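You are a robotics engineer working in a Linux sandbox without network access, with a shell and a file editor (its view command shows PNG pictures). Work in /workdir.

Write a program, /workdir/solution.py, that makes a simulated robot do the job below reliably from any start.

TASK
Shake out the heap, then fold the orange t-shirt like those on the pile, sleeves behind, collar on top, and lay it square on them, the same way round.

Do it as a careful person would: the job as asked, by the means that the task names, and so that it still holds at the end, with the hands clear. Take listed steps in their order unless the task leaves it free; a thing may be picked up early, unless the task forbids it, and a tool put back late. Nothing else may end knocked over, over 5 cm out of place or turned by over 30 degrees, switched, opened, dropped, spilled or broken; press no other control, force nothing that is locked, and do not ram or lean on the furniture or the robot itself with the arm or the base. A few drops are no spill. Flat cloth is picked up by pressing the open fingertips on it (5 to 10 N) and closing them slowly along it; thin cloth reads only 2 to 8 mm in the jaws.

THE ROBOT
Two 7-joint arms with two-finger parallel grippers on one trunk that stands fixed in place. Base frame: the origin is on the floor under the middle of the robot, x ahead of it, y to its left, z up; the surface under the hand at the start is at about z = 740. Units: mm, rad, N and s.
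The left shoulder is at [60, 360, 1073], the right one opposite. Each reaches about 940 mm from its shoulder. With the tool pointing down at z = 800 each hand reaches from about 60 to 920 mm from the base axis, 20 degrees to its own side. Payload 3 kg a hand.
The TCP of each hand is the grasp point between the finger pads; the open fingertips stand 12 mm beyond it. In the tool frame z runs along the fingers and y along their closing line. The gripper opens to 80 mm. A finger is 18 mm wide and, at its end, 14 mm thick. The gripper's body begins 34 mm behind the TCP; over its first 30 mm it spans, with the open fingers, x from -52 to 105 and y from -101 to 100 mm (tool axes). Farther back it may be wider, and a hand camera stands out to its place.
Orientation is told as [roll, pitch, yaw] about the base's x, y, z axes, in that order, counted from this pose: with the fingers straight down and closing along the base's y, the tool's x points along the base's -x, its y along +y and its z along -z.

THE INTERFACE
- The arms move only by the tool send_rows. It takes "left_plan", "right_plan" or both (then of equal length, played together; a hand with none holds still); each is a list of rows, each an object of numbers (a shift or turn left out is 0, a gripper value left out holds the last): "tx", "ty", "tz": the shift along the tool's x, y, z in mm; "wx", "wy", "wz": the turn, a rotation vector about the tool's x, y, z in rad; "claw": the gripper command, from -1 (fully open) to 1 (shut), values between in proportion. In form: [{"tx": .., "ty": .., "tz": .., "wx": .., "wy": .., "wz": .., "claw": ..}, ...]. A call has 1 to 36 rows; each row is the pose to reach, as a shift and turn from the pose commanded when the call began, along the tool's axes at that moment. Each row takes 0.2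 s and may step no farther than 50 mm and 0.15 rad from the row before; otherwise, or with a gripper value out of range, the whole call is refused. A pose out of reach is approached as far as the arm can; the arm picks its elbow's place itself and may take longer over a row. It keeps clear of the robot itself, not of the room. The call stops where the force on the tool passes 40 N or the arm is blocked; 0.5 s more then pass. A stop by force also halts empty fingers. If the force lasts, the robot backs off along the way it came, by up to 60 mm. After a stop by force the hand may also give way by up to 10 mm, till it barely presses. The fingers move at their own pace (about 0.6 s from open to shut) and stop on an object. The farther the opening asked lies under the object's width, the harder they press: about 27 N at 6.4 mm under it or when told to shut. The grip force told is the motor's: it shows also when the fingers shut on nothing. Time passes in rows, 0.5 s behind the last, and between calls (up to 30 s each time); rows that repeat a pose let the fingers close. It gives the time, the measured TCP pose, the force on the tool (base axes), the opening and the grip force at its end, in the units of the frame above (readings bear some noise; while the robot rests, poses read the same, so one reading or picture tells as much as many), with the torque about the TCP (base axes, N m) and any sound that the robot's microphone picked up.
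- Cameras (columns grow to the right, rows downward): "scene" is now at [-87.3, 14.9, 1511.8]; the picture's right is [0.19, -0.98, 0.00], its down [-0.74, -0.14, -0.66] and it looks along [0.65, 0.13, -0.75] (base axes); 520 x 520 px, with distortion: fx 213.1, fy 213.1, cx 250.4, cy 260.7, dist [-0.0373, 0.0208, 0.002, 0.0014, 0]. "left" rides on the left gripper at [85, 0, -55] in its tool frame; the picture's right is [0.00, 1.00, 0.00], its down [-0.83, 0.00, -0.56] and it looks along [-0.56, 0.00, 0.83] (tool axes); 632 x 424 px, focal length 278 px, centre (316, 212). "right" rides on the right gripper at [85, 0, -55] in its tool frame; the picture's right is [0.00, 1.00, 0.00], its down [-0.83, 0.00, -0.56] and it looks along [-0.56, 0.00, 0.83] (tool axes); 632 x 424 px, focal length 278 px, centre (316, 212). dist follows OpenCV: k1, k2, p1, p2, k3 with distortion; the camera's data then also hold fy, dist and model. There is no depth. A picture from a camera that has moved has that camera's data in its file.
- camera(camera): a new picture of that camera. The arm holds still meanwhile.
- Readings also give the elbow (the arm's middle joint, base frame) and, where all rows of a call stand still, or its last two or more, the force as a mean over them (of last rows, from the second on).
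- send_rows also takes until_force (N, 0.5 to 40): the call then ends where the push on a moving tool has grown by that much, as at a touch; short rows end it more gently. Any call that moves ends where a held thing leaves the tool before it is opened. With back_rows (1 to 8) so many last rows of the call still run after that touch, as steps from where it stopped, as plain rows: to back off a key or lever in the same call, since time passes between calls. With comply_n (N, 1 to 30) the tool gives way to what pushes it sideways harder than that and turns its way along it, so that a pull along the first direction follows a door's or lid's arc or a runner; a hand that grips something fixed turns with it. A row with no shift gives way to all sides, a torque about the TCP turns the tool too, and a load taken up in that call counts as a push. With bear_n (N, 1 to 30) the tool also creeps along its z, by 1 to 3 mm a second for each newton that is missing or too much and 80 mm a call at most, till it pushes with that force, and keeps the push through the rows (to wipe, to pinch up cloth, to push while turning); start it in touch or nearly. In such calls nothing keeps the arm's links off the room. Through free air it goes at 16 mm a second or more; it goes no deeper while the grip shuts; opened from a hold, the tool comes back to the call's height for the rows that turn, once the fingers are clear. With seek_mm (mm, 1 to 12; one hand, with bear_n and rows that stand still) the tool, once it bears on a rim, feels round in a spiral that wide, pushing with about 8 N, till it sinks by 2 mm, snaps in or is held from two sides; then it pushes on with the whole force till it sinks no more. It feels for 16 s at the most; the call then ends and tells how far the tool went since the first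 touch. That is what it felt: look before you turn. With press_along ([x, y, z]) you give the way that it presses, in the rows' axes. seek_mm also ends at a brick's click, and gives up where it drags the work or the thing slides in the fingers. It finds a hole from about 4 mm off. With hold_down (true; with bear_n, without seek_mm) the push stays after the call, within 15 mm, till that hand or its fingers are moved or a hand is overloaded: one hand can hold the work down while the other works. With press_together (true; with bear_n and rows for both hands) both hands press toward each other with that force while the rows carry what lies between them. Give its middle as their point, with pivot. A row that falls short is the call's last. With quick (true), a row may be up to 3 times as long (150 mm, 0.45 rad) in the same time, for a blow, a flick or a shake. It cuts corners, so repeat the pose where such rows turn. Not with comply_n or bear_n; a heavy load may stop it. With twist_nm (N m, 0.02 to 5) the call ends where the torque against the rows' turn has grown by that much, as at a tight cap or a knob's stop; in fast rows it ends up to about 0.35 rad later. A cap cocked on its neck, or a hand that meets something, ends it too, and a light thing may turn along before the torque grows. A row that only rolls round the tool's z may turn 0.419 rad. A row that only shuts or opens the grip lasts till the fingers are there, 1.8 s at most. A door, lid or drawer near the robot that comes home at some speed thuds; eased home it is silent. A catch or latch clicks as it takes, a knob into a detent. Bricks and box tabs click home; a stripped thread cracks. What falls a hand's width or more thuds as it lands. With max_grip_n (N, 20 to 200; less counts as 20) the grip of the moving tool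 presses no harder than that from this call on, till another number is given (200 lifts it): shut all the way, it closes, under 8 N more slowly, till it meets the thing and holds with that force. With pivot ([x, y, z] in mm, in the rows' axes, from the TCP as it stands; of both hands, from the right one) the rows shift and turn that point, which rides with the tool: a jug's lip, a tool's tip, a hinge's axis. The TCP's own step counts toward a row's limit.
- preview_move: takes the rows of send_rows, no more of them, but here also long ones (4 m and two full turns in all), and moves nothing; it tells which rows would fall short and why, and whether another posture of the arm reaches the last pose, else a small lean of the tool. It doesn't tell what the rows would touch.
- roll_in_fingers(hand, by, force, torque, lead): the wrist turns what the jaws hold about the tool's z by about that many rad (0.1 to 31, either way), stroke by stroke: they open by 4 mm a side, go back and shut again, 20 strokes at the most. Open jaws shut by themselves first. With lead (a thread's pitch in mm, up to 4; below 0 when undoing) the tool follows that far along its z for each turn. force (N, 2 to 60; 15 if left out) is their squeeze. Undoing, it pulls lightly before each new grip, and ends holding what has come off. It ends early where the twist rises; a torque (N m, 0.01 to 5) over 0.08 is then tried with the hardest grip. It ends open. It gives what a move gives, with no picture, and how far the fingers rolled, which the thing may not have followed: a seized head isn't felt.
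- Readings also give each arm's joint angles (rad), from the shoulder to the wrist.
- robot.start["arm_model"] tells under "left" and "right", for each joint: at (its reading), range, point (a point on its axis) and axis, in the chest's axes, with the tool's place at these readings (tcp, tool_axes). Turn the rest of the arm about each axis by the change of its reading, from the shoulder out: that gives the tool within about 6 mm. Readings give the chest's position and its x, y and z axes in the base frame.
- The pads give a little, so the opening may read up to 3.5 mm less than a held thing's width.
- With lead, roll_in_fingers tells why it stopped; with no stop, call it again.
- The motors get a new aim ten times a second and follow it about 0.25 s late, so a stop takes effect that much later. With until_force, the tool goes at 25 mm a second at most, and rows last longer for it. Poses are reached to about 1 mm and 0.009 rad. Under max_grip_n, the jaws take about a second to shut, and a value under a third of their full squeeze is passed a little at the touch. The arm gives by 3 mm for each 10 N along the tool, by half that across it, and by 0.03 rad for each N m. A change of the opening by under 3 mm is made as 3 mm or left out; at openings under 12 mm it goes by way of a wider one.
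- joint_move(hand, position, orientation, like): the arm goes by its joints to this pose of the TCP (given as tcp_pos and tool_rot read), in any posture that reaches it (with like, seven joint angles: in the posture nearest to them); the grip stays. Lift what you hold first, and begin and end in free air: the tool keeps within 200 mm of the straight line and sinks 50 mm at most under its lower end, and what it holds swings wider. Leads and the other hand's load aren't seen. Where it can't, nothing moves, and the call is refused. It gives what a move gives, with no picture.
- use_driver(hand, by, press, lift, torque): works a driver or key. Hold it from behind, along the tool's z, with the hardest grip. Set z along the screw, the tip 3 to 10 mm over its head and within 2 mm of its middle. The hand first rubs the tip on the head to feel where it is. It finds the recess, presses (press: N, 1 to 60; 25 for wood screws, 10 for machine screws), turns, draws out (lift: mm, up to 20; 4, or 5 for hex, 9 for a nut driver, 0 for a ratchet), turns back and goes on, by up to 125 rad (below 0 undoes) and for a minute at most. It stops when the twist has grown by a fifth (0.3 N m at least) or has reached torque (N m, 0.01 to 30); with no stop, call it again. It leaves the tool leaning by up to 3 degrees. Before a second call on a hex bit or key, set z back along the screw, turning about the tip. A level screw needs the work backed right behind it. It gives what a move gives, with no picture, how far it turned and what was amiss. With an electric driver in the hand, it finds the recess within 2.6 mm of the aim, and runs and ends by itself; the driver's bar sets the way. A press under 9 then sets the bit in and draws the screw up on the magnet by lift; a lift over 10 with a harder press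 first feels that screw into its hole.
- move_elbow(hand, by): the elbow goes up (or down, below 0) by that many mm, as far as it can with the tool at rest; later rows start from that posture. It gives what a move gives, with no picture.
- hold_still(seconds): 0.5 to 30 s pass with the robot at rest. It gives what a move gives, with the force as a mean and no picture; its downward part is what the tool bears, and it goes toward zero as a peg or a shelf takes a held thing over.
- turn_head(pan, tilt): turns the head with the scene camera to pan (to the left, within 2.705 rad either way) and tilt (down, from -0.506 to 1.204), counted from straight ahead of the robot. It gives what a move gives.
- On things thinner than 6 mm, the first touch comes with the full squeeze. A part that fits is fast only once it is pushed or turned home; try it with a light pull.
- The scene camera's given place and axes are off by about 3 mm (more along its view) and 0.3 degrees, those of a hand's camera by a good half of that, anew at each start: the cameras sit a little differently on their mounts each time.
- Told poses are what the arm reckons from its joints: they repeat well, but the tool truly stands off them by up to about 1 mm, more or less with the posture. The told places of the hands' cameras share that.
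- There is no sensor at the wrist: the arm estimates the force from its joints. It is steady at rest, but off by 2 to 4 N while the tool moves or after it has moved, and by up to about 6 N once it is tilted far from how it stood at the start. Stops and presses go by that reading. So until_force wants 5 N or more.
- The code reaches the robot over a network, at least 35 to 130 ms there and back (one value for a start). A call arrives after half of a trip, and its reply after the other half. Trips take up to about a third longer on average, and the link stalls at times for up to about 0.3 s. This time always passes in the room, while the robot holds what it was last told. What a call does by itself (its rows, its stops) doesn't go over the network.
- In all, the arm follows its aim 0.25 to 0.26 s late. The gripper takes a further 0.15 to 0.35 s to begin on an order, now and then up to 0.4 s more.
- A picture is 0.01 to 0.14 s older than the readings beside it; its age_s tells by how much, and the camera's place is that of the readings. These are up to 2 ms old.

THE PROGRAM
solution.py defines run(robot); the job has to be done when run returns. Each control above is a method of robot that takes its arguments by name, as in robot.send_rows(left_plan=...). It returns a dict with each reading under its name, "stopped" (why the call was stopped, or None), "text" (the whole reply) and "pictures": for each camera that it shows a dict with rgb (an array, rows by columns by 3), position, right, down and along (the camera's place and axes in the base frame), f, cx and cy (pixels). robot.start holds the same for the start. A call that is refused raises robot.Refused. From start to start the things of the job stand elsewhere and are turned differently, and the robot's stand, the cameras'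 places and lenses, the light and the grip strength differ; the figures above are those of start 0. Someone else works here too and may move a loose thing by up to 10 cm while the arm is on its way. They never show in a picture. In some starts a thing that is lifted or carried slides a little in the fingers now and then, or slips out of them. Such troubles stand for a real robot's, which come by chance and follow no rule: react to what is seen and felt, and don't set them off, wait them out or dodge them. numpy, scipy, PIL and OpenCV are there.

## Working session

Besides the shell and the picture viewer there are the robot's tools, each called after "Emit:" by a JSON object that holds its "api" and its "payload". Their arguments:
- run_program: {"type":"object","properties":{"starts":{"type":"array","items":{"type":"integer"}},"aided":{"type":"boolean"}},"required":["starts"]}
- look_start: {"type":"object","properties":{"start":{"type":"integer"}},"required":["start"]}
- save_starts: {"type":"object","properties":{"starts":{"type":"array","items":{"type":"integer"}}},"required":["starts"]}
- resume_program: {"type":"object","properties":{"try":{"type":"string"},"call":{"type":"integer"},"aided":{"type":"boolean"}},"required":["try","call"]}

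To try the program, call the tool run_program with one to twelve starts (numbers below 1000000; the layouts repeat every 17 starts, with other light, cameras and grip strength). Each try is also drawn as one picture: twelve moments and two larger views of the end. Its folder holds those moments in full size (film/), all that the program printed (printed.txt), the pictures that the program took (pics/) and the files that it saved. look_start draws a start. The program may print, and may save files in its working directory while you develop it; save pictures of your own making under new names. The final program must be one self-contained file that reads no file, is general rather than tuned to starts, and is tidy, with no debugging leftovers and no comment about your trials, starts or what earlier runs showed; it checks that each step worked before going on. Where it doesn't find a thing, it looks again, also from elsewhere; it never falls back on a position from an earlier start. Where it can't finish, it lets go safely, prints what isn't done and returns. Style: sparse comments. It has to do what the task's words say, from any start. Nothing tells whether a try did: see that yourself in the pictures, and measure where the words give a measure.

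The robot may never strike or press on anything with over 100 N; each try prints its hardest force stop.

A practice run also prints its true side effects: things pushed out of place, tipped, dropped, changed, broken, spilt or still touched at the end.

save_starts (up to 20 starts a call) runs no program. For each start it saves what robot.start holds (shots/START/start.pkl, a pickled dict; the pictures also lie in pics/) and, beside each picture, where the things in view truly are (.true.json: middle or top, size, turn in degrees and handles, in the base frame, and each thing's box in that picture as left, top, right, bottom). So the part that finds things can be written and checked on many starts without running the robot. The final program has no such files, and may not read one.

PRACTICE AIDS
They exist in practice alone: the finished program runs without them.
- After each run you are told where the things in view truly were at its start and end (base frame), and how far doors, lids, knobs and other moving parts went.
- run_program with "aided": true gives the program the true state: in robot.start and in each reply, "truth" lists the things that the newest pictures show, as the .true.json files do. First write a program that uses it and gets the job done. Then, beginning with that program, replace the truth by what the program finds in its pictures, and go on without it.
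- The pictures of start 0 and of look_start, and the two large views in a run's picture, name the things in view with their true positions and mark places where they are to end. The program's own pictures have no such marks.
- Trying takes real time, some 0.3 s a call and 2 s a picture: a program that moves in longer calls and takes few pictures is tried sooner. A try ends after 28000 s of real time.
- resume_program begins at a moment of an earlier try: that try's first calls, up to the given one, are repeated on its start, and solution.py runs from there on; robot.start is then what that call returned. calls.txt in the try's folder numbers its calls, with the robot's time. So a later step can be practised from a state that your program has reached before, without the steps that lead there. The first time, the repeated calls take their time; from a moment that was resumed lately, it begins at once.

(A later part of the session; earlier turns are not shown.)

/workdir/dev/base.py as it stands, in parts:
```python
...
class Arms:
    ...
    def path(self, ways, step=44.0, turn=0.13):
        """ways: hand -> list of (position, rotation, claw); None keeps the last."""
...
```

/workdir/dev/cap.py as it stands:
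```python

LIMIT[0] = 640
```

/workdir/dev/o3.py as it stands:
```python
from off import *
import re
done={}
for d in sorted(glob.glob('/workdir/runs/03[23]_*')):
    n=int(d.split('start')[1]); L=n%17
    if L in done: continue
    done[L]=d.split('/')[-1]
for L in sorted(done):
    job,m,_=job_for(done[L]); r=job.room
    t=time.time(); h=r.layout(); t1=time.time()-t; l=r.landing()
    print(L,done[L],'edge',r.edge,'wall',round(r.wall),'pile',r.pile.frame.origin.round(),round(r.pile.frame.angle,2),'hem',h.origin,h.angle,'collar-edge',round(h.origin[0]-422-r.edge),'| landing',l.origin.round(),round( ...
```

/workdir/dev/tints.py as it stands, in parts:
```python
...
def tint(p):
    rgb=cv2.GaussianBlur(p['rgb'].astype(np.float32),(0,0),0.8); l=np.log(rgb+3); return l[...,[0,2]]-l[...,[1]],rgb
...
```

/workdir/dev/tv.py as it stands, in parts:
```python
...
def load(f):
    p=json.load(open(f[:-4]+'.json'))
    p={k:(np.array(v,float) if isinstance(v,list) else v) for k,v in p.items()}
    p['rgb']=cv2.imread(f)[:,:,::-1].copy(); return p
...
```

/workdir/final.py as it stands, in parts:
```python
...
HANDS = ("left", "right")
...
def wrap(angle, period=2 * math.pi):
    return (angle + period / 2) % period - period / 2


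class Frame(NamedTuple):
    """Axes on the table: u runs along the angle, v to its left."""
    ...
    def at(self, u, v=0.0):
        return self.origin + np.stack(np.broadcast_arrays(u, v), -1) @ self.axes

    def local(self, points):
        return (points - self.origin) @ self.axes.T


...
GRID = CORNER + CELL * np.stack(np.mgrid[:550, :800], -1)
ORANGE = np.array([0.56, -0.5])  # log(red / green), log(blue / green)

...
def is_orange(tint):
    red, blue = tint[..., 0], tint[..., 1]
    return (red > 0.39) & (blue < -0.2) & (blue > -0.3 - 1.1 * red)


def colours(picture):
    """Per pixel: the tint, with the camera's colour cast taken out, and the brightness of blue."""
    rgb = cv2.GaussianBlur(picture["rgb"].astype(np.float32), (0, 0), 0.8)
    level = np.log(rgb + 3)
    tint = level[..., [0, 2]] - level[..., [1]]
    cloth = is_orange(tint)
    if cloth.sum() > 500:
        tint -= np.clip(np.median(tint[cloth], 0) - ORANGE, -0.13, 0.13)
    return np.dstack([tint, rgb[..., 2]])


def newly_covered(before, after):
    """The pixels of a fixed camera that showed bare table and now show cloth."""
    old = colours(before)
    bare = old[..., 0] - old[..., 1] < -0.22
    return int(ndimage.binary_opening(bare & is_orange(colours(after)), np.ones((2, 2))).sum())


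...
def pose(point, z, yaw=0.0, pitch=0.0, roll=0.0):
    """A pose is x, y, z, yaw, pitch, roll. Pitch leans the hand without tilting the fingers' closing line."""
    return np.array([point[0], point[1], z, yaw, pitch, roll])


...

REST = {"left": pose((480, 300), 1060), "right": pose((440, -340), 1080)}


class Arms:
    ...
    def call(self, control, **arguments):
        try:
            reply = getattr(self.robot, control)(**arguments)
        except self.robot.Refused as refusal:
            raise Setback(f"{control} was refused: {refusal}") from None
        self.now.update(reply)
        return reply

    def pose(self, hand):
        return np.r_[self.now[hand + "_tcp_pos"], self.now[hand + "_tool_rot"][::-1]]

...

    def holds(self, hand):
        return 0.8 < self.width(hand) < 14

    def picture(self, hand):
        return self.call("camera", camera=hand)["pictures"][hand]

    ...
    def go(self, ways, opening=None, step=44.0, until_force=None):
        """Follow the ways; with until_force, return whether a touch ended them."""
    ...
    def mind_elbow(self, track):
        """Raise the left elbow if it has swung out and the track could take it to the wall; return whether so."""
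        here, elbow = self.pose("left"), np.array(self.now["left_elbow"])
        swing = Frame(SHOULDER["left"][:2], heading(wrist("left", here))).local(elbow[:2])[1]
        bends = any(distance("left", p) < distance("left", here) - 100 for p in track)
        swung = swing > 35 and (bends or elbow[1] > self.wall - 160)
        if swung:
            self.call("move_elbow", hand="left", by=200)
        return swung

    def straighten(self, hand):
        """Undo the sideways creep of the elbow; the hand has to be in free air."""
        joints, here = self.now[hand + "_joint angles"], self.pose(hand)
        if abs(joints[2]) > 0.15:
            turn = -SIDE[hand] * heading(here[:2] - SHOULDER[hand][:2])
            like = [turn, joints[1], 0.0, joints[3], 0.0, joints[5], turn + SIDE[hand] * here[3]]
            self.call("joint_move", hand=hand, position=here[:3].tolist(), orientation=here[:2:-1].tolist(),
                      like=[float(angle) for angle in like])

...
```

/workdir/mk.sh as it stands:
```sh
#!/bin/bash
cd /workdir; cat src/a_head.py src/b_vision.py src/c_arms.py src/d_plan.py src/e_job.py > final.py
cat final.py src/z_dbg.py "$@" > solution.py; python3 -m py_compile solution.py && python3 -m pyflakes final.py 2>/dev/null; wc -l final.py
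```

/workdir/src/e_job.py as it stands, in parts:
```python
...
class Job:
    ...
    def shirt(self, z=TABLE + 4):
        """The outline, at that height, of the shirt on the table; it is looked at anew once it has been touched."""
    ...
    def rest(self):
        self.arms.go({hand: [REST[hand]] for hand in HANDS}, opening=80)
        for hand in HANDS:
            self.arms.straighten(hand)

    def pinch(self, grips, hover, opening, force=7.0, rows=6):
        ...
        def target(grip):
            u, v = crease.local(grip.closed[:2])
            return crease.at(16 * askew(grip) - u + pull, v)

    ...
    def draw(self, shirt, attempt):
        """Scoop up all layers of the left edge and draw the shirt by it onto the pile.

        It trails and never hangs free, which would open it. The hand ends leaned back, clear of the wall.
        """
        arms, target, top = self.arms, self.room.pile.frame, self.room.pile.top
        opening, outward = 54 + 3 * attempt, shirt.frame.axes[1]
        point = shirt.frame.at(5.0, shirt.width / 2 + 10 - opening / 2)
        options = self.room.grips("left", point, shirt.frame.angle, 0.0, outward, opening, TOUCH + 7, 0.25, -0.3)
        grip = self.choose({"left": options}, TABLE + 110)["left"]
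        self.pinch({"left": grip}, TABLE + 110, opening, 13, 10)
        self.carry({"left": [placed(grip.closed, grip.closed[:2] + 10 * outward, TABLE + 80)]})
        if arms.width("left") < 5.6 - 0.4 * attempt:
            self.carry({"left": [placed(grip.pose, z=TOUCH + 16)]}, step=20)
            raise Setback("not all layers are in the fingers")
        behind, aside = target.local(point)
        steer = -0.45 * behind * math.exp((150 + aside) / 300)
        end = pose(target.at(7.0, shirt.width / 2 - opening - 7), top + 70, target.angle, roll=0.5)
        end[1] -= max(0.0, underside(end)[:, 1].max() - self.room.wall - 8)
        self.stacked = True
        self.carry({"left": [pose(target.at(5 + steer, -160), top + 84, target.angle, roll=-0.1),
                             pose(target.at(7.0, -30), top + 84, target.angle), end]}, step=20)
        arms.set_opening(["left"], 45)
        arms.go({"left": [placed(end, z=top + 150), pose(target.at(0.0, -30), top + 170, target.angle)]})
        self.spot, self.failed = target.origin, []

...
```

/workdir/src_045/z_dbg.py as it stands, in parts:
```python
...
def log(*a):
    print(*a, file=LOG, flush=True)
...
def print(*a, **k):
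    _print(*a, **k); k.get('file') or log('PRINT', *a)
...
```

```bash
cd /workdir; cat > dev/rot.py <<'E'
import sys,re,json,math,numpy as np
sys.path.insert(0,'/workdir'); import final as F
rows=[]
for run in sys.argv[1:]:
    L=open(run+'/log.txt').read().replace('np.float64','').split('\n'); pile=sh=mot=None; drawn=False; hem=None
    for k,l in enumerate(L):
        v=[float(x) for x in re.findall(r'-?\d+\.?\d*',l)]
        if l.startswith('== measure_pile') and v: pile=F.Frame(np.array(v[:2]),v[2])
        if 'camera left own' in l: own=np.array(v[1:16]).reshape(5,3)
        if l.startswith('== folded'): sh=v; own0=own
        if l.startswith('>> press'): drawn=True
        if l.startswith('== print_on') and not drawn: mot=v
        elif l.startswith('== print_on'):
            S=F.Frame(np.array(sh[:2]),sh[2]); b,a=pile.local(S.origin); loc=S.local(own0[:,:2])
            r=(b,a,S.angle-pile.angle,sh[4],S.local(np.array(mot[:2]))[0],loc[:2,0].mean(),F.wrap(mot[2]-S.angle,math.pi),F.wrap(v[2]-pile.angle,math.pi),*(pile.local(np.array(v[:2]))-S.local(np.array(mot[:2]))))
            print(run[5:],'%2d'%(int(run.split('start')[-1])%17),'behind %4.0f aside %4.0f ang %5.2f L %3.0f motif u %3.0f hem u %3.0f mang %5.2f -> rot %5.2f off %3.0f %3.0f'%r); rows.append(r); drawn=False
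R=np.array(rows); print(R.mean(0).round(3),R.std(0).round(3)); print(np.corrcoef(R.T)[7].round(2))
E
python3 dev/rot.py runs/045_* runs/048_*
```

```text
045_start239  1 behind   67 aside -459 ang  0.03 L 225 motif u -20 hem u  54 mang  0.02 -> rot  0.08 off   4   1
045_start240  2 behind  -11 aside -325 ang -0.08 L 217 motif u -18 hem u  61 mang -0.13 -> rot  0.01 off   3   4
045_start242  4 behind -131 aside -380 ang -0.10 L 211 motif u -13 hem u  74 mang -0.00 -> rot  0.08 off  -0   9
045_start243  5 behind  -73 aside -535 ang -0.20 L 225 motif u -12 hem u  62 mang -0.12 -> rot -0.11 off  -1   3
045_start244  6 behind   -9 aside -318 ang  0.02 L 222 motif u  -9 hem u  66 mang  0.04 -> rot  0.10 off   2   2
045_start245  7 behind  -12 aside -321 ang -0.18 L 222 motif u -18 hem u  64 mang  0.01 -> rot  0.14 off  -2  -3
045_start246  8 behind  -91 aside -368 ang -0.09 L 220 motif u  -9 hem u  41 mang  0.03 -> rot  0.16 off  -0  -3
045_start247  9 behind -110 aside -481 ang  0.00 L 216 motif u -14 hem u  73 mang  0.01 -> rot  0.02 off  -3   0
045_start248 10 behind  -72 aside -366 ang -0.03 L 215 motif u -16 hem u  80 mang -0.01 -> rot  0.06 off -10  -8
045_start252 14 behind  -12 aside -351 ang -0.01 L 217 motif u -15 hem u  68 mang -0.00 -> rot  0.10 off   6   2
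045_start253 15 behind    0 aside -322 ang -0.04 L 227 motif u  -8 hem u  49 mang -0.04 -> rot -0.02 off   3   1
045_start254 16 behind   28 aside -321 ang  0.28 L 216 motif u -18 hem u  70 mang  0.02 -> rot  0.11 off   5   5
048_start255  0 behind   86 aside -333 ang  0.07 L 211 motif u -21 hem u  73 mang  0.05 -> rot  0.05 off   2   2
048_start256  1 behind   58 aside -436 ang  0.10 L 213 motif u -21 hem u  70 mang  0.00 -> rot  0.09 off   5   4
048_start258  3 behind  -14 aside -319 ang  0.04 L 218 motif u -14 hem u  59 mang  0.03 -> rot  0.12 off   3  -5
048_start263  8 behind  -75 aside -362 ang -0.11 L 227 motif u  -9 hem u  42 mang -0.01 -> rot  0.14 off   6  -4
048_start265 10 behind  -90 aside -377 ang -0.13 L 205 motif u -21 hem u  87 mang -0.01 -> rot  0.09 off   3   1
048_start266 11 behind  -11 aside -322 ang -0.08 L 215 motif u -18 hem u  81 mang  0.02 -> rot  0.11 off   5   4
048_start267 12 behind  -18 aside -326 ang -0.05 L 208 motif u -12 hem u  59 mang -0.03 -> rot -0.09 off   0  -0
048_start268 13 behind   -3 aside -321 ang -0.19 L 227 motif u -17 hem u  69 mang -0.01 -> rot  0.05 off   5   3
048_start280  8 behind -100 aside -363 ang -0.08 L 210 motif u -14 hem u  67 mang  0.05 -> rot  0.26 off   5  11
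048_start282 10 behind  -89 aside -374 ang -0.16 L 207 motif u -16 hem u  90 mang  0.02 -> rot -0.03 off  -4   6
[-3.08750e+01 -3.67271e+02 -4.50000e-02  2.17000e+02 -1.50940e+01
  6.62290e+01 -2.00000e-03  6.90000e-02  1.65500e+00  1.53000e+00] [5.8713e+01 5.8213e+01 1.0800e-01 6.6060e+00 4.1180e+00 1.2526e+01
 4.4000e-02 8.2000e-02 3.7140e+00 4.3440e+00]
[-0.06  0.31  0.18 -0.02 -0.08 -0.1   0.64  1.    0.34  0.04]
```

```bash
cd /workdir; python3 - <<'E'
def sub(p,*pairs):
    s=open(p).read()
    for a,b in pairs:
        assert s.count(a)==1,(p,a); s=s.replace(a,b)
    open(p,'w').write(s)
sub('src/b_vision.py',
("ORANGE = np.array([0.56, -0.5])  # log(red / green), log(blue / green)",
 "# Tints of the cloth and the table: log(red / green), log(blue / green).\nORANGE, BLUE = np.array([0.56, -0.5]), np.array([-0.24, 0.23])"),
("""    cloth = is_orange(tint)
    if cloth.sum() > 500:
        tint -= np.clip(np.median(tint[cloth], 0) - ORANGE, -0.13, 0.13)
""","""    warmth = tint[..., 0] - tint[..., 1]
    tint -= np.clip(np.median(tint[warmth <= np.percentile(warmth, 5)], 0) - BLUE, -0.3, 0.3)
    cloth = is_orange(tint)
    if cloth.sum() > 500:
        tint -= np.clip(np.median(tint[cloth], 0) - ORANGE, -0.1, 0.1)
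"""))
sub('src/c_arms.py',
("""REST = {"left": pose((480, 300), 1060), "right": pose((440, -340), 1080)}
""","""REST = {"left": pose((480, 300), 1060), "right": pose((440, -340), 1080)}
REST_JOINTS = {"left": [0.14, -0.36, 0.0, 2.48, 0.0, 1.02, 0.14], "right": [0.05, -0.53, 0.0, 2.57, 0.0, 1.1, 0.05]}
"""),
("""        swung = swing > 35 and (bends or elbow[1] > self.wall - 160)
""","""        swung = (swing > 35 or self.twist("left") > 0.6) and (bends or elbow[1] > self.wall - 160)
"""),
("""    def holds(self, hand):""","""    def twist(self, hand):
        \"\"\"The roll of the upper arm, which creeps as the hand moves about.\"\"\"
        return self.now[hand + "_joint angles"][2]

    def holds(self, hand):"""))
s=open('src/c_arms.py').read()
i=s.index("    def straighten(self, hand):")
s=s[:i]+'''    def untwist(self, limit):
        """Bring an arm that is twisted by more than that to rest by its joints; the hands have to be in free air."""
        for hand in HANDS:
            if abs(self.twist(hand)) > limit:
                with contextlib.suppress(Setback):
                    self.call("joint_move", hand=hand, position=REST[hand][:3].tolist(), orientation=[0.0, 0.0, 0.0],
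                              like=REST_JOINTS[hand])
'''
open('src/c_arms.py','w').write(s)
sub('src/e_job.py',
("""        self.arms.go({hand: [REST[hand]] for hand in HANDS}, opening=80)
        for hand in HANDS:
            self.arms.straighten(hand)
""","""        self.arms.untwist(1.4)
        self.arms.go({hand: [REST[hand]] for hand in HANDS}, opening=80)
        self.arms.untwist(0.15)
"""),
("shirt.frame.at(5.0, shirt.width","shirt.frame.at(1.5, shirt.width"),
("end = pose(target.at(7.0, shirt","end = pose(target.at(4.0, shirt"),
("pose(target.at(5 + steer, -160)","pose(target.at(2 + steer, -160)"),
("pose(target.at(7.0, -30)","pose(target.at(4.0, -30)"))
E
./mk.sh dev/cap.py; cat > dev/tints3.py <<'E'
import sys,glob,numpy as np,cv2,importlib.util
sys.path.insert(0,'/workdir/dev'); sys.path.insert(0,'/workdir')
from tv import load
import final as F
from multiprocessing import Pool
def old(picture):
    rgb = cv2.GaussianBlur(picture["rgb"].astype(np.float32), (0, 0), 0.8)
    level = np.log(rgb + 3); tint = level[..., [0, 2]] - level[..., [1]]; cloth = F.is_orange(tint)
    if cloth.sum() > 500: tint -= np.clip(np.median(tint[cloth], 0) - F.ORANGE, -0.13, 0.13)
    return tint
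def one(f):
    p=load(f); return f,(F.colours(p)[...,:2]-old(p)).mean((0,1))
if __name__=='__main__':
  for cam in ('left','scene'):
    fs=sorted(glob.glob(f'/workdir/runs/04[1-8]*/pics/*{cam}.png'))[::3]+sorted(glob.glob(f'/workdir/shots/*/pics/000_{cam}.png'))
    with Pool(2) as P: R=P.map(one,fs)
    D=np.array([r[1] for r in R]); print(cam,len(R),D.mean(0),D.std(0))
    for k in np.argsort(-np.abs(D).max(1))[:22]: print(R[k][0][9:],D[k].round(2))
E
python3 dev/tints3.py
```

```text
1312 final.py
left 500 [ 0.00556479 -0.00268991] [0.03255373 0.01671939]
runs/048_start260/pics/135_left.png [ 0.24 -0.11]
runs/048_start260/pics/108_left.png [ 0.24 -0.11]
runs/048_start260/pics/094_left.png [ 0.24 -0.11]
runs/048_start260/pics/115_left.png [ 0.24 -0.1 ]
runs/048_start260/pics/128_left.png [ 0.24 -0.1 ]
runs/048_start260/pics/121_left.png [ 0.23 -0.11]
runs/048_start260/pics/101_left.png [ 0.23 -0.1 ]
runs/048_start260/pics/142_left.png [ 0.23 -0.09]
runs/048_start260/pics/063_left.png [ 0.12 -0.09]
runs/048_start260/pics/041_left.png [ 0.11 -0.09]
runs/048_start260/pics/027_left.png [ 0.11 -0.11]
runs/048_start260/pics/034_left.png [ 0.11 -0.08]
runs/048_start260/pics/019_left.png [ 0.1  -0.06]
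runs/048_start260/pics/012_left.png [ 0.1  -0.08]
runs/048_start260/pics/055_left.png [ 0.1  -0.07]
runs/048_start260/pics/005_left.png [ 0.1  -0.06]
runs/048_start260/pics/048_left.png [ 0.1  -0.06]
runs/048_start280/pics/090_left.png [-0.    0.01]
shots/116/pics/000_left.png [ 0.   -0.01]
runs/045_start245/pics/004_left.png [-0.    0.01]
runs/047_start248/pics/177_left.png [ 0.   -0.01]
shots/4/pics/000_left.png [-0.    0.01]
scene 504 [-0.00805813  0.01048406] [0.01672437 0.01635669]
runs/045_start245/pics/195_scene.png [-0.13  0.08]
runs/041_start181/pics/181_scene.png [-0.06  0.11]
runs/041_start170/pics/184_scene.png [-0.11  0.08]
runs/048_start280/pics/189_scene.png [-0.1  0.1]
runs/045_start242/pics/077_scene.png [-0.09  0.07]
runs/044_start235/pics/067_scene.png [-0.09  0.04]
runs/041_start176/pics/071_scene.png [-0.09  0.06]
runs/042_start176/pics/073_scene.png [-0.09  0.05]
runs/048_start266/pics/072_scene.png [-0.09  0.04]
runs/044_start227/pics/021_scene.png [-0.06  0.08]
runs/043_start213/pics/072_scene.png [-0.08  0.04]
runs/043_start208/pics/290_scene.png [-0.07  0.04]
runs/048_start255/pics/187_scene.png [-0.07  0.07]
runs/041_start170/pics/000_scene.png [-0.05  0.07]
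runs/041_start179/pics/071_scene.png [-0.07  0.04]
shots/128/pics/000_scene.png [-0.05  0.07]
runs/048_start280/pics/000_scene.png [-0.06  0.07]
runs/044_start229/pics/114_scene.png [-0.07  0.05]
runs/044_start236/pics/074_scene.png [-0.07  0.05]
runs/042_start185/pics/021_scene.png [-0.04  0.06]
shots/4/pics/000_scene.png [-0.03  0.06]
shots/122/pics/000_scene.png [-0.03  0.06]
```

```bash
cd /workdir; cat > dev/cover.py <<'E'
import sys,glob,re,numpy as np,cv2
sys.path.insert(0,'/workdir/dev'); sys.path.insert(0,'/workdir')
from tv import load
import final as F
from multiprocessing import Pool
def one(run):
    L=open(run+'/log.txt').read().split('\n'); fs=sorted(glob.glob(run+'/pics/*scene.png'))[1:]; out=[]; k=0; before=None
    for i,l in enumerate(L):
        if re.match(r'\d+ camera scene',l):
            if k>=len(fs): break
            if L[i+1].startswith('== newly'): out.append((fs[k][14:],int(L[i+1].split()[-1]),F.newly_covered(load(before),load(fs[k]))))
            else: before=fs[k]
            k+=1
    return out
if __name__=='__main__':
    with Pool(2) as P: R=sum(P.map(one,sorted(glob.glob('/workdir/runs/04[1-58]_*'))),[])
    print(len(R))
    for r in R:
        if max(r[1:])>15: print(*r)
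E
python3 dev/cover.py
```

```text
577
```

```bash
cd /workdir; echo "
LIMIT[0] = 800" > dev/cap.py; ./mk.sh dev/cap.py; (cd dev; timeout 300 python3 o3.py 2>&1 | tail -5)
```

```text
1312 final.py
12 033_start63 edge 342.0 wall 593 pile [612. 333.] -0.11 hem [794. -20.] 0.0 collar-edge 30 | landing [578.  15.] -0.11 [  -0. -320.] 0.2
13 033_start64 edge 344.0 wall 533 pile [557. 270.] 0.32 hem [756. -30.] 0.1 collar-edge -10 | landing [657. -34.] 0.15 [  -0. -320.] 0.2
14 033_start65 edge 393.0 wall 639 pile [665. 509.] 0.01 hem [785.  90.] 0.0 collar-edge -30 | landing [669. 160.] 0.01 [  -0. -350.] 0.2
15 033_start66 edge 494.0 wall 591 pile [800. 331.] -0.3 hem [831.   5.] 0.0 collar-edge -85 | landing [707.  25.] -0.3 [   0. -320.] 0.2
16 033_start67 edge 348.0 wall 537 pile [650. 347.] -0.57 hem [800. -20.] 0.0 collar-edge 30 | landing [511.  56.] -0.3 [  40. -320.] 0.2
```

Emit:
{"api": "run_program", "payload": {"starts": [259,260,280,257,261,262,264,269,270,271,276,277], "aided": true}}

```text
start 259: the program ran to its end; ended at 297 s after 170 calls; force stops 0; side effects: none; picture: runs/049_start259/film.png
truly, at the start (base frame, mm): orange t-shirt middle [702.0, 153.0, 772.0], its own corners (two of the hem, then the upper outer ends) [[624.0, 138.0, 741.0], [695.0, 155.0, 741.0], [764.0, 61.0, 741.0], [637.0, 222.0, 741.0]], the middle of its top edge [788.0, 141.0, 745.0], 21% lying open; honey jar middle [561.0, -295.0, 777.0], turned 0.0 degrees; folded orange t-shirt middle [784.0, 360.0, 771.0], turned -77.0 degrees; folded orange t-shirt middle [786.0, 358.0, 750.0], turned -80.0 degrees; jam jar middle [561.0, -371.0, 777.0], turned 0.0 degrees
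truly, at the end (base frame, mm): orange t-shirt middle [780.0, 360.0, 795.0], its own corners (two of the hem, then the upper outer ends) [[859.0, 438.0, 786.0], [857.0, 288.0, 792.0], [823.0, 325.0, 801.0], [801.0, 403.0, 796.0]], the middle of its top edge [887.0, 394.0, 783.0], 27% lying open; jam jar middle [561.0, -371.0, 777.0], turned 0.0 degrees; honey jar middle [561.0, -295.0, 777.0], turned 0.0 degrees; pillar candle middle [561.0, -447.0, 781.0], turned 0.0 degrees; tea tin middle [561.0, -523.0, 780.0], turned 0.0 degrees; cinnamon tin middle [561.0, -599.0, 782.0], turned 0.0 degrees; folded orange t-shirt middle [784.0, 360.0, 771.0], turned -77.0 degrees; folded orange t-shirt middle [786.0, 358.0, 750.0], turned -80.0 degrees
done

start 260: the program ran to its end; ended at 305 s after 162 calls; force stops 0; side effects: none; picture: runs/049_start260/film.png
truly, at the start (base frame, mm): orange t-shirt middle [598.0, 320.0, 772.0], its own corners (two of the hem, then the upper outer ends) [[519.0, 329.0, 741.0], [592.0, 324.0, 741.0], [630.0, 214.0, 741.0], [557.0, 405.0, 741.0]], the middle of its top edge [676.0, 283.0, 745.0], 20% lying open; honey jar middle [461.0, -95.0, 777.0], turned 0.0 degrees; jam jar middle [461.0, -171.0, 777.0], turned 0.0 degrees; folded orange t-shirt middle [581.0, 595.0, 771.0], turned -71.0 degrees; folded orange t-shirt middle [583.0, 589.0, 750.0], turned -73.0 degrees; pillar candle middle [461.0, -247.0, 781.0], turned 0.0 degrees
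truly, at the end (base frame, mm): orange t-shirt middle [577.0, 596.0, 794.0], its own corners (two of the hem, then the upper outer ends) [[643.0, 669.0, 785.0], [670.0, 572.0, 785.0], [629.0, 535.0, 795.0], [594.0, 659.0, 802.0]], the middle of its top edge [680.0, 637.0, 783.0], 27% lying open; tea tin middle [461.0, -323.0, 780.0], turned 0.0 degrees; cinnamon tin middle [461.0, -399.0, 782.0], turned 0.0 degrees; pillar candle middle [461.0, -247.0, 781.0], turned 0.0 degrees; jam jar middle [461.0, -171.0, 777.0], turned 0.0 degrees; gift crate middle [660.0, -285.0, 763.0], turned -90.0 degrees; honey jar middle [461.0, -95.0, 777.0], turned 0.0 degrees; folded orange t-shirt middle [581.0, 595.0, 771.0], turned -71.0 degrees; folded orange t-shirt middle [583.0, 589.0, 750.0], turned -73.0 degrees
done

start 280: the program ran to its end; ended at 305 s after 164 calls; force stops 0; side effects: none; picture: runs/049_start280/film.png
truly, at the start (base frame, mm): orange t-shirt middle [618.0, 128.0, 772.0], its own corners (two of the hem, then the upper outer ends) [[547.0, 92.0, 741.0], [610.0, 128.0, 741.0], [703.0, 57.0, 741.0], [537.0, 176.0, 741.0]], the middle of its top edge [704.0, 141.0, 745.0], 20% lying open; honey jar middle [511.0, -295.0, 777.0], turned 0.0 degrees; jam jar middle [511.0, -371.0, 777.0], turned 0.0 degrees; folded orange t-shirt middle [733.0, 329.0, 771.0], turned -76.0 degrees; folded orange t-shirt middle [735.0, 327.0, 750.0], turned -78.0 degrees; pillar candle middle [511.0, -447.0, 781.0], turned 0.0 degrees
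truly, at the end (base frame, mm): orange t-shirt middle [724.0, 332.0, 793.0], its own corners (two of the hem, then the upper outer ends) [[773.0, 409.0, 790.0], [800.0, 314.0, 788.0], [778.0, 304.0, 795.0], [768.0, 381.0, 790.0]], the middle of its top edge [842.0, 359.0, 783.0], 28% lying open; jam jar middle [511.0, -371.0, 777.0], turned 0.0 degrees; honey jar middle [511.0, -295.0, 777.0], turned 0.0 degrees; pillar candle middle [511.0, -447.0, 781.0], turned 0.0 degrees; tea tin middle [511.0, -523.0, 780.0], turned 0.0 degrees; folded orange t-shirt middle [733.0, 329.0, 771.0], turned -76.0 degrees; folded orange t-shirt middle [735.0, 327.0, 750.0], turned -78.0 degrees; cinnamon tin middle [511.0, -599.0, 782.0], turned 0.0 degrees; gift crate middle [710.0, -485.0, 763.0], turned -90.0 degrees
done

start 257: the program ran to its end; ended at 286 s after 167 calls; force stops 0; side effects: none; picture: runs/049_start257/film.png
truly, at the start (base frame, mm): orange t-shirt middle [673.0, 88.0, 772.0], its own corners (two of the hem, then the upper outer ends) [[595.0, 75.0, 741.0], [666.0, 91.0, 741.0], [733.0, -4.0, 741.0], [610.0, 159.0, 741.0]], the middle of its top edge [759.0, 75.0, 745.0], 20% lying open; honey jar middle [511.0, -345.0, 777.0], turned 0.0 degrees; folded orange t-shirt middle [716.0, 283.0, 771.0], turned -90.0 degrees; folded orange t-shirt middle [715.0, 273.0, 750.0], turned -93.0 degrees; jam jar middle [511.0, -421.0, 777.0], turned 0.0 degrees; pillar candle middle [511.0, -497.0, 781.0], turned 0.0 degrees; tea tin middle [511.0, -573.0, 780.0], turned 0.0 degrees; gift crate middle [710.0, -535.0, 763.0], turned -90.0 degrees
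truly, at the end (base frame, mm): orange t-shirt middle [709.0, 294.0, 793.0], its own corners (two of the hem, then the upper outer ends) [[782.0, 329.0, 792.0], [777.0, 186.0, 795.0], [755.0, 279.0, 797.0], [741.0, 337.0, 801.0]], the middle of its top edge [819.0, 286.0, 786.0], 28% lying open; honey jar middle [511.0, -345.0, 777.0], turned 0.0 degrees; jam jar middle [511.0, -421.0, 777.0], turned 0.0 degrees; pillar candle middle [511.0, -497.0, 781.0], turned 0.0 degrees; folded orange t-shirt middle [716.0, 283.0, 771.0], turned -90.0 degrees; tea tin middle [511.0, -573.0, 780.0], turned 0.0 degrees; folded orange t-shirt middle [715.0, 273.0, 750.0], turned -93.0 degrees; cinnamon tin middle [511.0, -649.0, 782.0], turned 0.0 degrees
done

start 261: the program ran to its end; ended at 316 s after 174 calls; force stops 1, the hardest at 40 N; side effects: none; picture: runs/049_start261/film.png
truly, at the start (base frame, mm): orange t-shirt middle [690.0, 148.0, 772.0], its own corners (two of the hem, then the upper outer ends) [[611.0, 147.0, 741.0], [684.0, 152.0, 741.0], [735.0, 47.0, 741.0], [639.0, 227.0, 741.0]], the middle of its top edge [773.0, 122.0, 745.0], 20% lying open; honey jar middle [561.0, -295.0, 777.0], turned 0.0 degrees; folded orange t-shirt middle [665.0, 428.0, 771.0], turned -91.0 degrees; folded orange t-shirt middle [664.0, 418.0, 750.0], turned -94.0 degrees; jam jar middle [561.0, -371.0, 777.0], turned 0.0 degrees; pillar candle middle [561.0, -447.0, 781.0], turned 0.0 degrees
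truly, at the end (base frame, mm): orange t-shirt middle [659.0, 421.0, 793.0], its own corners (two of the hem, then the upper outer ends) [[735.0, 459.0, 786.0], [718.0, 348.0, 788.0], [734.0, 362.0, 787.0], [711.0, 453.0, 795.0]], the middle of its top edge [778.0, 429.0, 783.0], 29% lying open; jam jar middle [561.0, -371.0, 777.0], turned 0.0 degrees; honey jar middle [561.0, -295.0, 777.0], turned 0.0 degrees; pillar candle middle [561.0, -447.0, 781.0], turned 0.0 degrees; folded orange t-shirt middle [665.0, 430.0, 771.0], turned -91.0 degrees; tea tin middle [561.0, -523.0, 780.0], turned 0.0 degrees; folded orange t-shirt middle [664.0, 418.0, 750.0], turned -94.0 degrees; cinnamon tin middle [561.0, -599.0, 782.0], turned 0.0 degrees
done

start 262: the program ran to its end; ended at 300 s after 169 calls; force stops 1, the hardest at 40 N; side effects: none; picture: runs/049_start262/film.png
truly, at the start (base frame, mm): orange t-shirt middle [475.0, 85.0, 772.0], its own corners (two of the hem, then the upper outer ends) [[397.0, 98.0, 741.0], [469.0, 90.0, 741.0], [502.0, -22.0, 741.0], [438.0, 172.0, 741.0]], the middle of its top edge [552.0, 45.0, 745.0], 20% lying open; folded orange t-shirt middle [452.0, 345.0, 771.0], turned -74.0 degrees; folded orange t-shirt middle [454.0, 341.0, 750.0], turned -76.0 degrees; honey jar middle [311.0, -345.0, 777.0], turned 0.0 degrees
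truly, at the end (base frame, mm): orange t-shirt middle [447.0, 355.0, 794.0], its own corners (two of the hem, then the upper outer ends) [[513.0, 452.0, 786.0], [537.0, 326.0, 785.0], [476.0, 324.0, 793.0], [463.0, 437.0, 805.0]], the middle of its top edge [559.0, 390.0, 783.0], 28% lying open; folded orange t-shirt middle [452.0, 345.0, 771.0], turned -74.0 degrees; folded orange t-shirt middle [454.0, 341.0, 750.0], turned -76.0 degrees; honey jar middle [311.0, -345.0, 777.0], turned 0.0 degrees; jam jar middle [311.0, -421.0, 777.0], turned 0.0 degrees; pillar candle middle [311.0, -497.0, 781.0], turned 0.0 degrees; gift crate middle [510.0, -535.0, 763.0], turned -90.0 degrees; tea tin middle [311.0, -573.0, 780.0], turned 0.0 degrees; cinnamon tin middle [311.0, -649.0, 782.0], turned 0.0 degrees
done

start 264: the program ran to its end; ended at 802 s after 441 calls; force stops 1, the hardest at 40 N; side effects: none; picture: runs/049_start264/film.png
truly, at the start (base frame, mm): orange t-shirt middle [750.0, 128.0, 772.0], its own corners (two of the hem, then the upper outer ends) [[676.0, 157.0, 741.0], [745.0, 134.0, 741.0], [753.0, 18.0, 741.0], [732.0, 221.0, 741.0]], the middle of its top edge [816.0, 72.0, 745.0], 20% lying open; honey jar middle [561.0, -295.0, 777.0], turned 0.0 degrees; jam jar middle [561.0, -371.0, 777.0], turned 0.0 degrees; pillar candle middle [561.0, -447.0, 781.0], turned 0.0 degrees; gift crate middle [760.0, -485.0, 763.0], turned -90.0 degrees; tea tin middle [561.0, -523.0, 780.0], turned 0.0 degrees; cinnamon tin middle [561.0, -599.0, 782.0], turned 0.0 degrees
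truly, at the end (base frame, mm): orange t-shirt middle [635.0, 22.0, 742.0], its own corners (two of the hem, then the upper outer ends) [[813.0, 158.0, 747.0], [789.0, -130.0, 753.0], [487.0, -125.0, 754.0], [522.0, 177.0, 754.0]], the middle of its top edge [478.0, 44.0, 693.0], 79% lying open; honey jar middle [561.0, -295.0, 777.0], turned 0.0 degrees; jam jar middle [561.0, -371.0, 777.0], turned 0.0 degrees; pillar candle middle [561.0, -447.0, 781.0], turned 0.0 degrees; gift crate middle [760.0, -485.0, 763.0], turned -90.0 degrees; tea tin middle [561.0, -523.0, 780.0], turned 0.0 degrees; leaflet middle [1084.0, -435.0, 873.0], turned -90.0 degrees
setback: the shirt does not lie square on the pile
trying again: no cloth in the right hand
trying again: no cloth in the right hand
dev: time is up

start 269: the program ran to its end; ended at 279 s after 161 calls; force stops 0; side effects: none; picture: runs/049_start269/film.png
truly, at the start (base frame, mm): orange t-shirt middle [635.0, 208.0, 772.0], its own corners (two of the hem, then the upper outer ends) [[558.0, 226.0, 741.0], [630.0, 214.0, 741.0], [656.0, 100.0, 741.0], [604.0, 297.0, 741.0]], the middle of its top edge [710.0, 163.0, 745.0], 21% lying open; honey jar middle [461.0, -245.0, 777.0], turned 0.0 degrees; jam jar middle [461.0, -321.0, 777.0], turned 0.0 degrees; folded orange t-shirt middle [669.0, 507.0, 771.0], turned -90.0 degrees; folded orange t-shirt middle [668.0, 498.0, 750.0], turned -92.0 degrees
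truly, at the end (base frame, mm): orange t-shirt middle [671.0, 504.0, 794.0], its own corners (two of the hem, then the upper outer ends) [[741.0, 551.0, 786.0], [735.0, 424.0, 787.0], [744.0, 430.0, 791.0], [686.0, 531.0, 797.0]], the middle of its top edge [788.0, 522.0, 782.0], 28% lying open; jam jar middle [461.0, -321.0, 777.0], turned 0.0 degrees; pillar candle middle [461.0, -397.0, 781.0], turned 0.0 degrees; honey jar middle [461.0, -245.0, 777.0], turned 0.0 degrees; tea tin middle [461.0, -473.0, 780.0], turned 0.0 degrees; cinnamon tin middle [461.0, -549.0, 782.0], turned 0.0 degrees; gift crate middle [660.0, -435.0, 763.0], turned -90.0 degrees; folded orange t-shirt middle [669.0, 509.0, 771.0], turned -90.0 degrees; folded orange t-shirt middle [668.0, 498.0, 750.0], turned -92.0 degrees
done

start 270: the program ran to its end; ended at 296 s after 168 calls; force stops 0; side effects: none; picture: runs/049_start270/film.png
truly, at the start (base frame, mm): orange t-shirt middle [709.0, 128.0, 772.0], its own corners (two of the hem, then the upper outer ends) [[632.0, 108.0, 741.0], [702.0, 130.0, 741.0], [776.0, 40.0, 741.0], [641.0, 193.0, 741.0]], the middle of its top edge [796.0, 121.0, 745.0], 20% lying open; honey jar middle [561.0, -295.0, 777.0], turned 0.0 degrees; jam jar middle [561.0, -371.0, 777.0], turned 0.0 degrees; folded orange t-shirt middle [804.0, 327.0, 771.0], turned -107.0 degrees; pillar candle middle [561.0, -447.0, 781.0], turned 0.0 degrees; folded orange t-shirt middle [799.0, 320.0, 750.0], turned -109.0 degrees
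truly, at the end (base frame, mm): orange t-shirt middle [801.0, 327.0, 793.0], its own corners (two of the hem, then the upper outer ends) [[912.0, 369.0, 787.0], [879.0, 263.0, 787.0], [799.0, 238.0, 789.0], [832.0, 324.0, 796.0]], the middle of its top edge [906.0, 288.0, 783.0], 28% lying open; jam jar middle [561.0, -371.0, 777.0], turned 0.0 degrees; honey jar middle [561.0, -295.0, 777.0], turned 0.0 degrees; pillar candle middle [561.0, -447.0, 781.0], turned 0.0 degrees; tea tin middle [561.0, -523.0, 780.0], turned 0.0 degrees; cinnamon tin middle [561.0, -599.0, 782.0], turned 0.0 degrees; folded orange t-shirt middle [805.0, 329.0, 771.0], turned -107.0 degrees; folded orange t-shirt middle [799.0, 320.0, 750.0], turned -109.0 degrees
done

start 271: the program ran to its end; ended at 294 s after 163 calls; force stops 0; side effects: none; picture: runs/049_start271/film.png
truly, at the start (base frame, mm): orange t-shirt middle [530.0, 96.0, 772.0], its own corners (two of the hem, then the upper outer ends) [[454.0, 119.0, 741.0], [525.0, 101.0, 741.0], [542.0, -14.0, 741.0], [506.0, 187.0, 741.0]], the middle of its top edge [601.0, 45.0, 745.0], 21% lying open; honey jar middle [411.0, -345.0, 777.0], turned 0.0 degrees; jam jar middle [411.0, -421.0, 777.0], turned 0.0 degrees; folded orange t-shirt middle [649.0, 344.0, 771.0], turned -122.0 degrees; folded orange t-shirt middle [642.0, 341.0, 750.0], turned -125.0 degrees; pillar candle middle [411.0, -497.0, 781.0], turned 0.0 degrees; gift crate middle [610.0, -535.0, 763.0], turned -90.0 degrees
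truly, at the end (base frame, mm): orange t-shirt middle [650.0, 345.0, 793.0], its own corners (two of the hem, then the upper outer ends) [[741.0, 347.0, 786.0], [697.0, 269.0, 787.0], [648.0, 283.0, 794.0], [702.0, 376.0, 793.0]], the middle of its top edge [757.0, 291.0, 783.0], 29% lying open; honey jar middle [411.0, -345.0, 777.0], turned 0.0 degrees; jam jar middle [411.0, -421.0, 777.0], turned 0.0 degrees; folded orange t-shirt middle [650.0, 344.0, 771.0], turned -122.0 degrees; pillar candle middle [411.0, -497.0, 781.0], turned 0.0 degrees; folded orange t-shirt middle [642.0, 342.0, 750.0], turned -125.0 degrees; tea tin middle [411.0, -573.0, 780.0], turned 0.0 degrees; gift crate middle [610.0, -535.0, 763.0], turned -90.0 degrees; cinnamon tin middle [411.0, -649.0, 782.0], turned 0.0 degrees
done

start 276: the program ran to its end; ended at 311 s after 169 calls; force stops 0; side effects: none; picture: runs/049_start276/film.png
truly, at the start (base frame, mm): orange t-shirt middle [702.0, 153.0, 772.0], its own corners (two of the hem, then the upper outer ends) [[624.0, 138.0, 741.0], [695.0, 155.0, 741.0], [764.0, 61.0, 741.0], [637.0, 222.0, 741.0]], the middle of its top edge [788.0, 141.0, 745.0], 21% lying open; honey jar middle [561.0, -295.0, 777.0], turned 0.0 degrees; jam jar middle [561.0, -371.0, 777.0], turned 0.0 degrees; pillar candle middle [561.0, -447.0, 781.0], turned 0.0 degrees; folded orange t-shirt middle [784.0, 360.0, 771.0], turned -77.0 degrees
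truly, at the end (base frame, mm): orange t-shirt middle [784.0, 357.0, 794.0], its own corners (two of the hem, then the upper outer ends) [[858.0, 417.0, 784.0], [873.0, 313.0, 785.0], [828.0, 331.0, 802.0], [818.0, 396.0, 796.0]], the middle of its top edge [895.0, 380.0, 782.0], 28% lying open; jam jar middle [561.0, -371.0, 777.0], turned 0.0 degrees; honey jar middle [561.0, -295.0, 777.0], turned 0.0 degrees; pillar candle middle [561.0, -447.0, 781.0], turned 0.0 degrees; tea tin middle [561.0, -523.0, 780.0], turned 0.0 degrees; cinnamon tin middle [561.0, -599.0, 782.0], turned 0.0 degrees; folded orange t-shirt middle [784.0, 360.0, 771.0], turned -77.0 degrees; folded orange t-shirt middle [786.0, 358.0, 750.0], turned -80.0 degrees
done

start 277: the program ran to its end; ended at 238 s after 157 calls; force stops 0; side effects: none; picture: runs/049_start277/film.png
truly, at the start (base frame, mm): orange t-shirt middle [598.0, 320.0, 772.0], its own corners (two of the hem, then the upper outer ends) [[519.0, 329.0, 741.0], [592.0, 324.0, 741.0], [630.0, 214.0, 741.0], [557.0, 405.0, 741.0]], the middle of its top edge [676.0, 283.0, 745.0], 20% lying open; folded orange t-shirt middle [581.0, 595.0, 771.0], turned -71.0 degrees; honey jar middle [461.0, -95.0, 777.0], turned 0.0 degrees; folded orange t-shirt middle [583.0, 589.0, 750.0], turned -73.0 degrees; jam jar middle [461.0, -171.0, 777.0], turned 0.0 degrees; pillar candle middle [461.0, -247.0, 781.0], turned 0.0 degrees; gift crate middle [660.0, -285.0, 763.0], turned -90.0 degrees
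truly, at the end (base frame, mm): orange t-shirt middle [537.0, 210.0, 744.0], its own corners (two of the hem, then the upper outer ends) [[750.0, 331.0, 742.0], [740.0, 158.0, 767.0], [430.0, 162.0, 754.0], [439.0, 402.0, 754.0]], the middle of its top edge [382.0, 176.0, 698.0], 66% lying open; tea tin middle [461.0, -323.0, 780.0], turned 0.0 degrees; cinnamon tin middle [461.0, -399.0, 782.0], turned 0.0 degrees; pillar candle middle [461.0, -247.0, 781.0], turned 0.0 degrees; folded orange t-shirt middle [581.0, 595.0, 771.0], turned -71.0 degrees; folded orange t-shirt middle [583.0, 589.0, 750.0], turned -73.0 degrees; jam jar middle [461.0, -171.0, 777.0], turned 0.0 degrees; gift crate middle [660.0, -285.0, 763.0], turned -90.0 degrees; honey jar middle [461.0, -95.0, 777.0], turned 0.0 degrees
setback: a hand fell short of its goal
trying again: a hand fell short of its goal
setback: a hand fell short of its goal
trying again: a hand fell short of its goal
setback: a hand fell short of its goal
trying again: a hand fell short of its goal
setback: a hand fell short of its goal
trying again: a hand fell short of its goal
setback: a hand fell short of its goal
trying again: a hand fell short of its goal
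setback: a hand fell short of its goal
trying again: a hand fell short of its goal
setback: a hand fell short of its goal
trying again: a hand fell short of its goal
setback: a hand fell short of its goal
the hands could not be cleared: a hand fell short of its goal
not done: shaking out, folding and stacking the shirt
```

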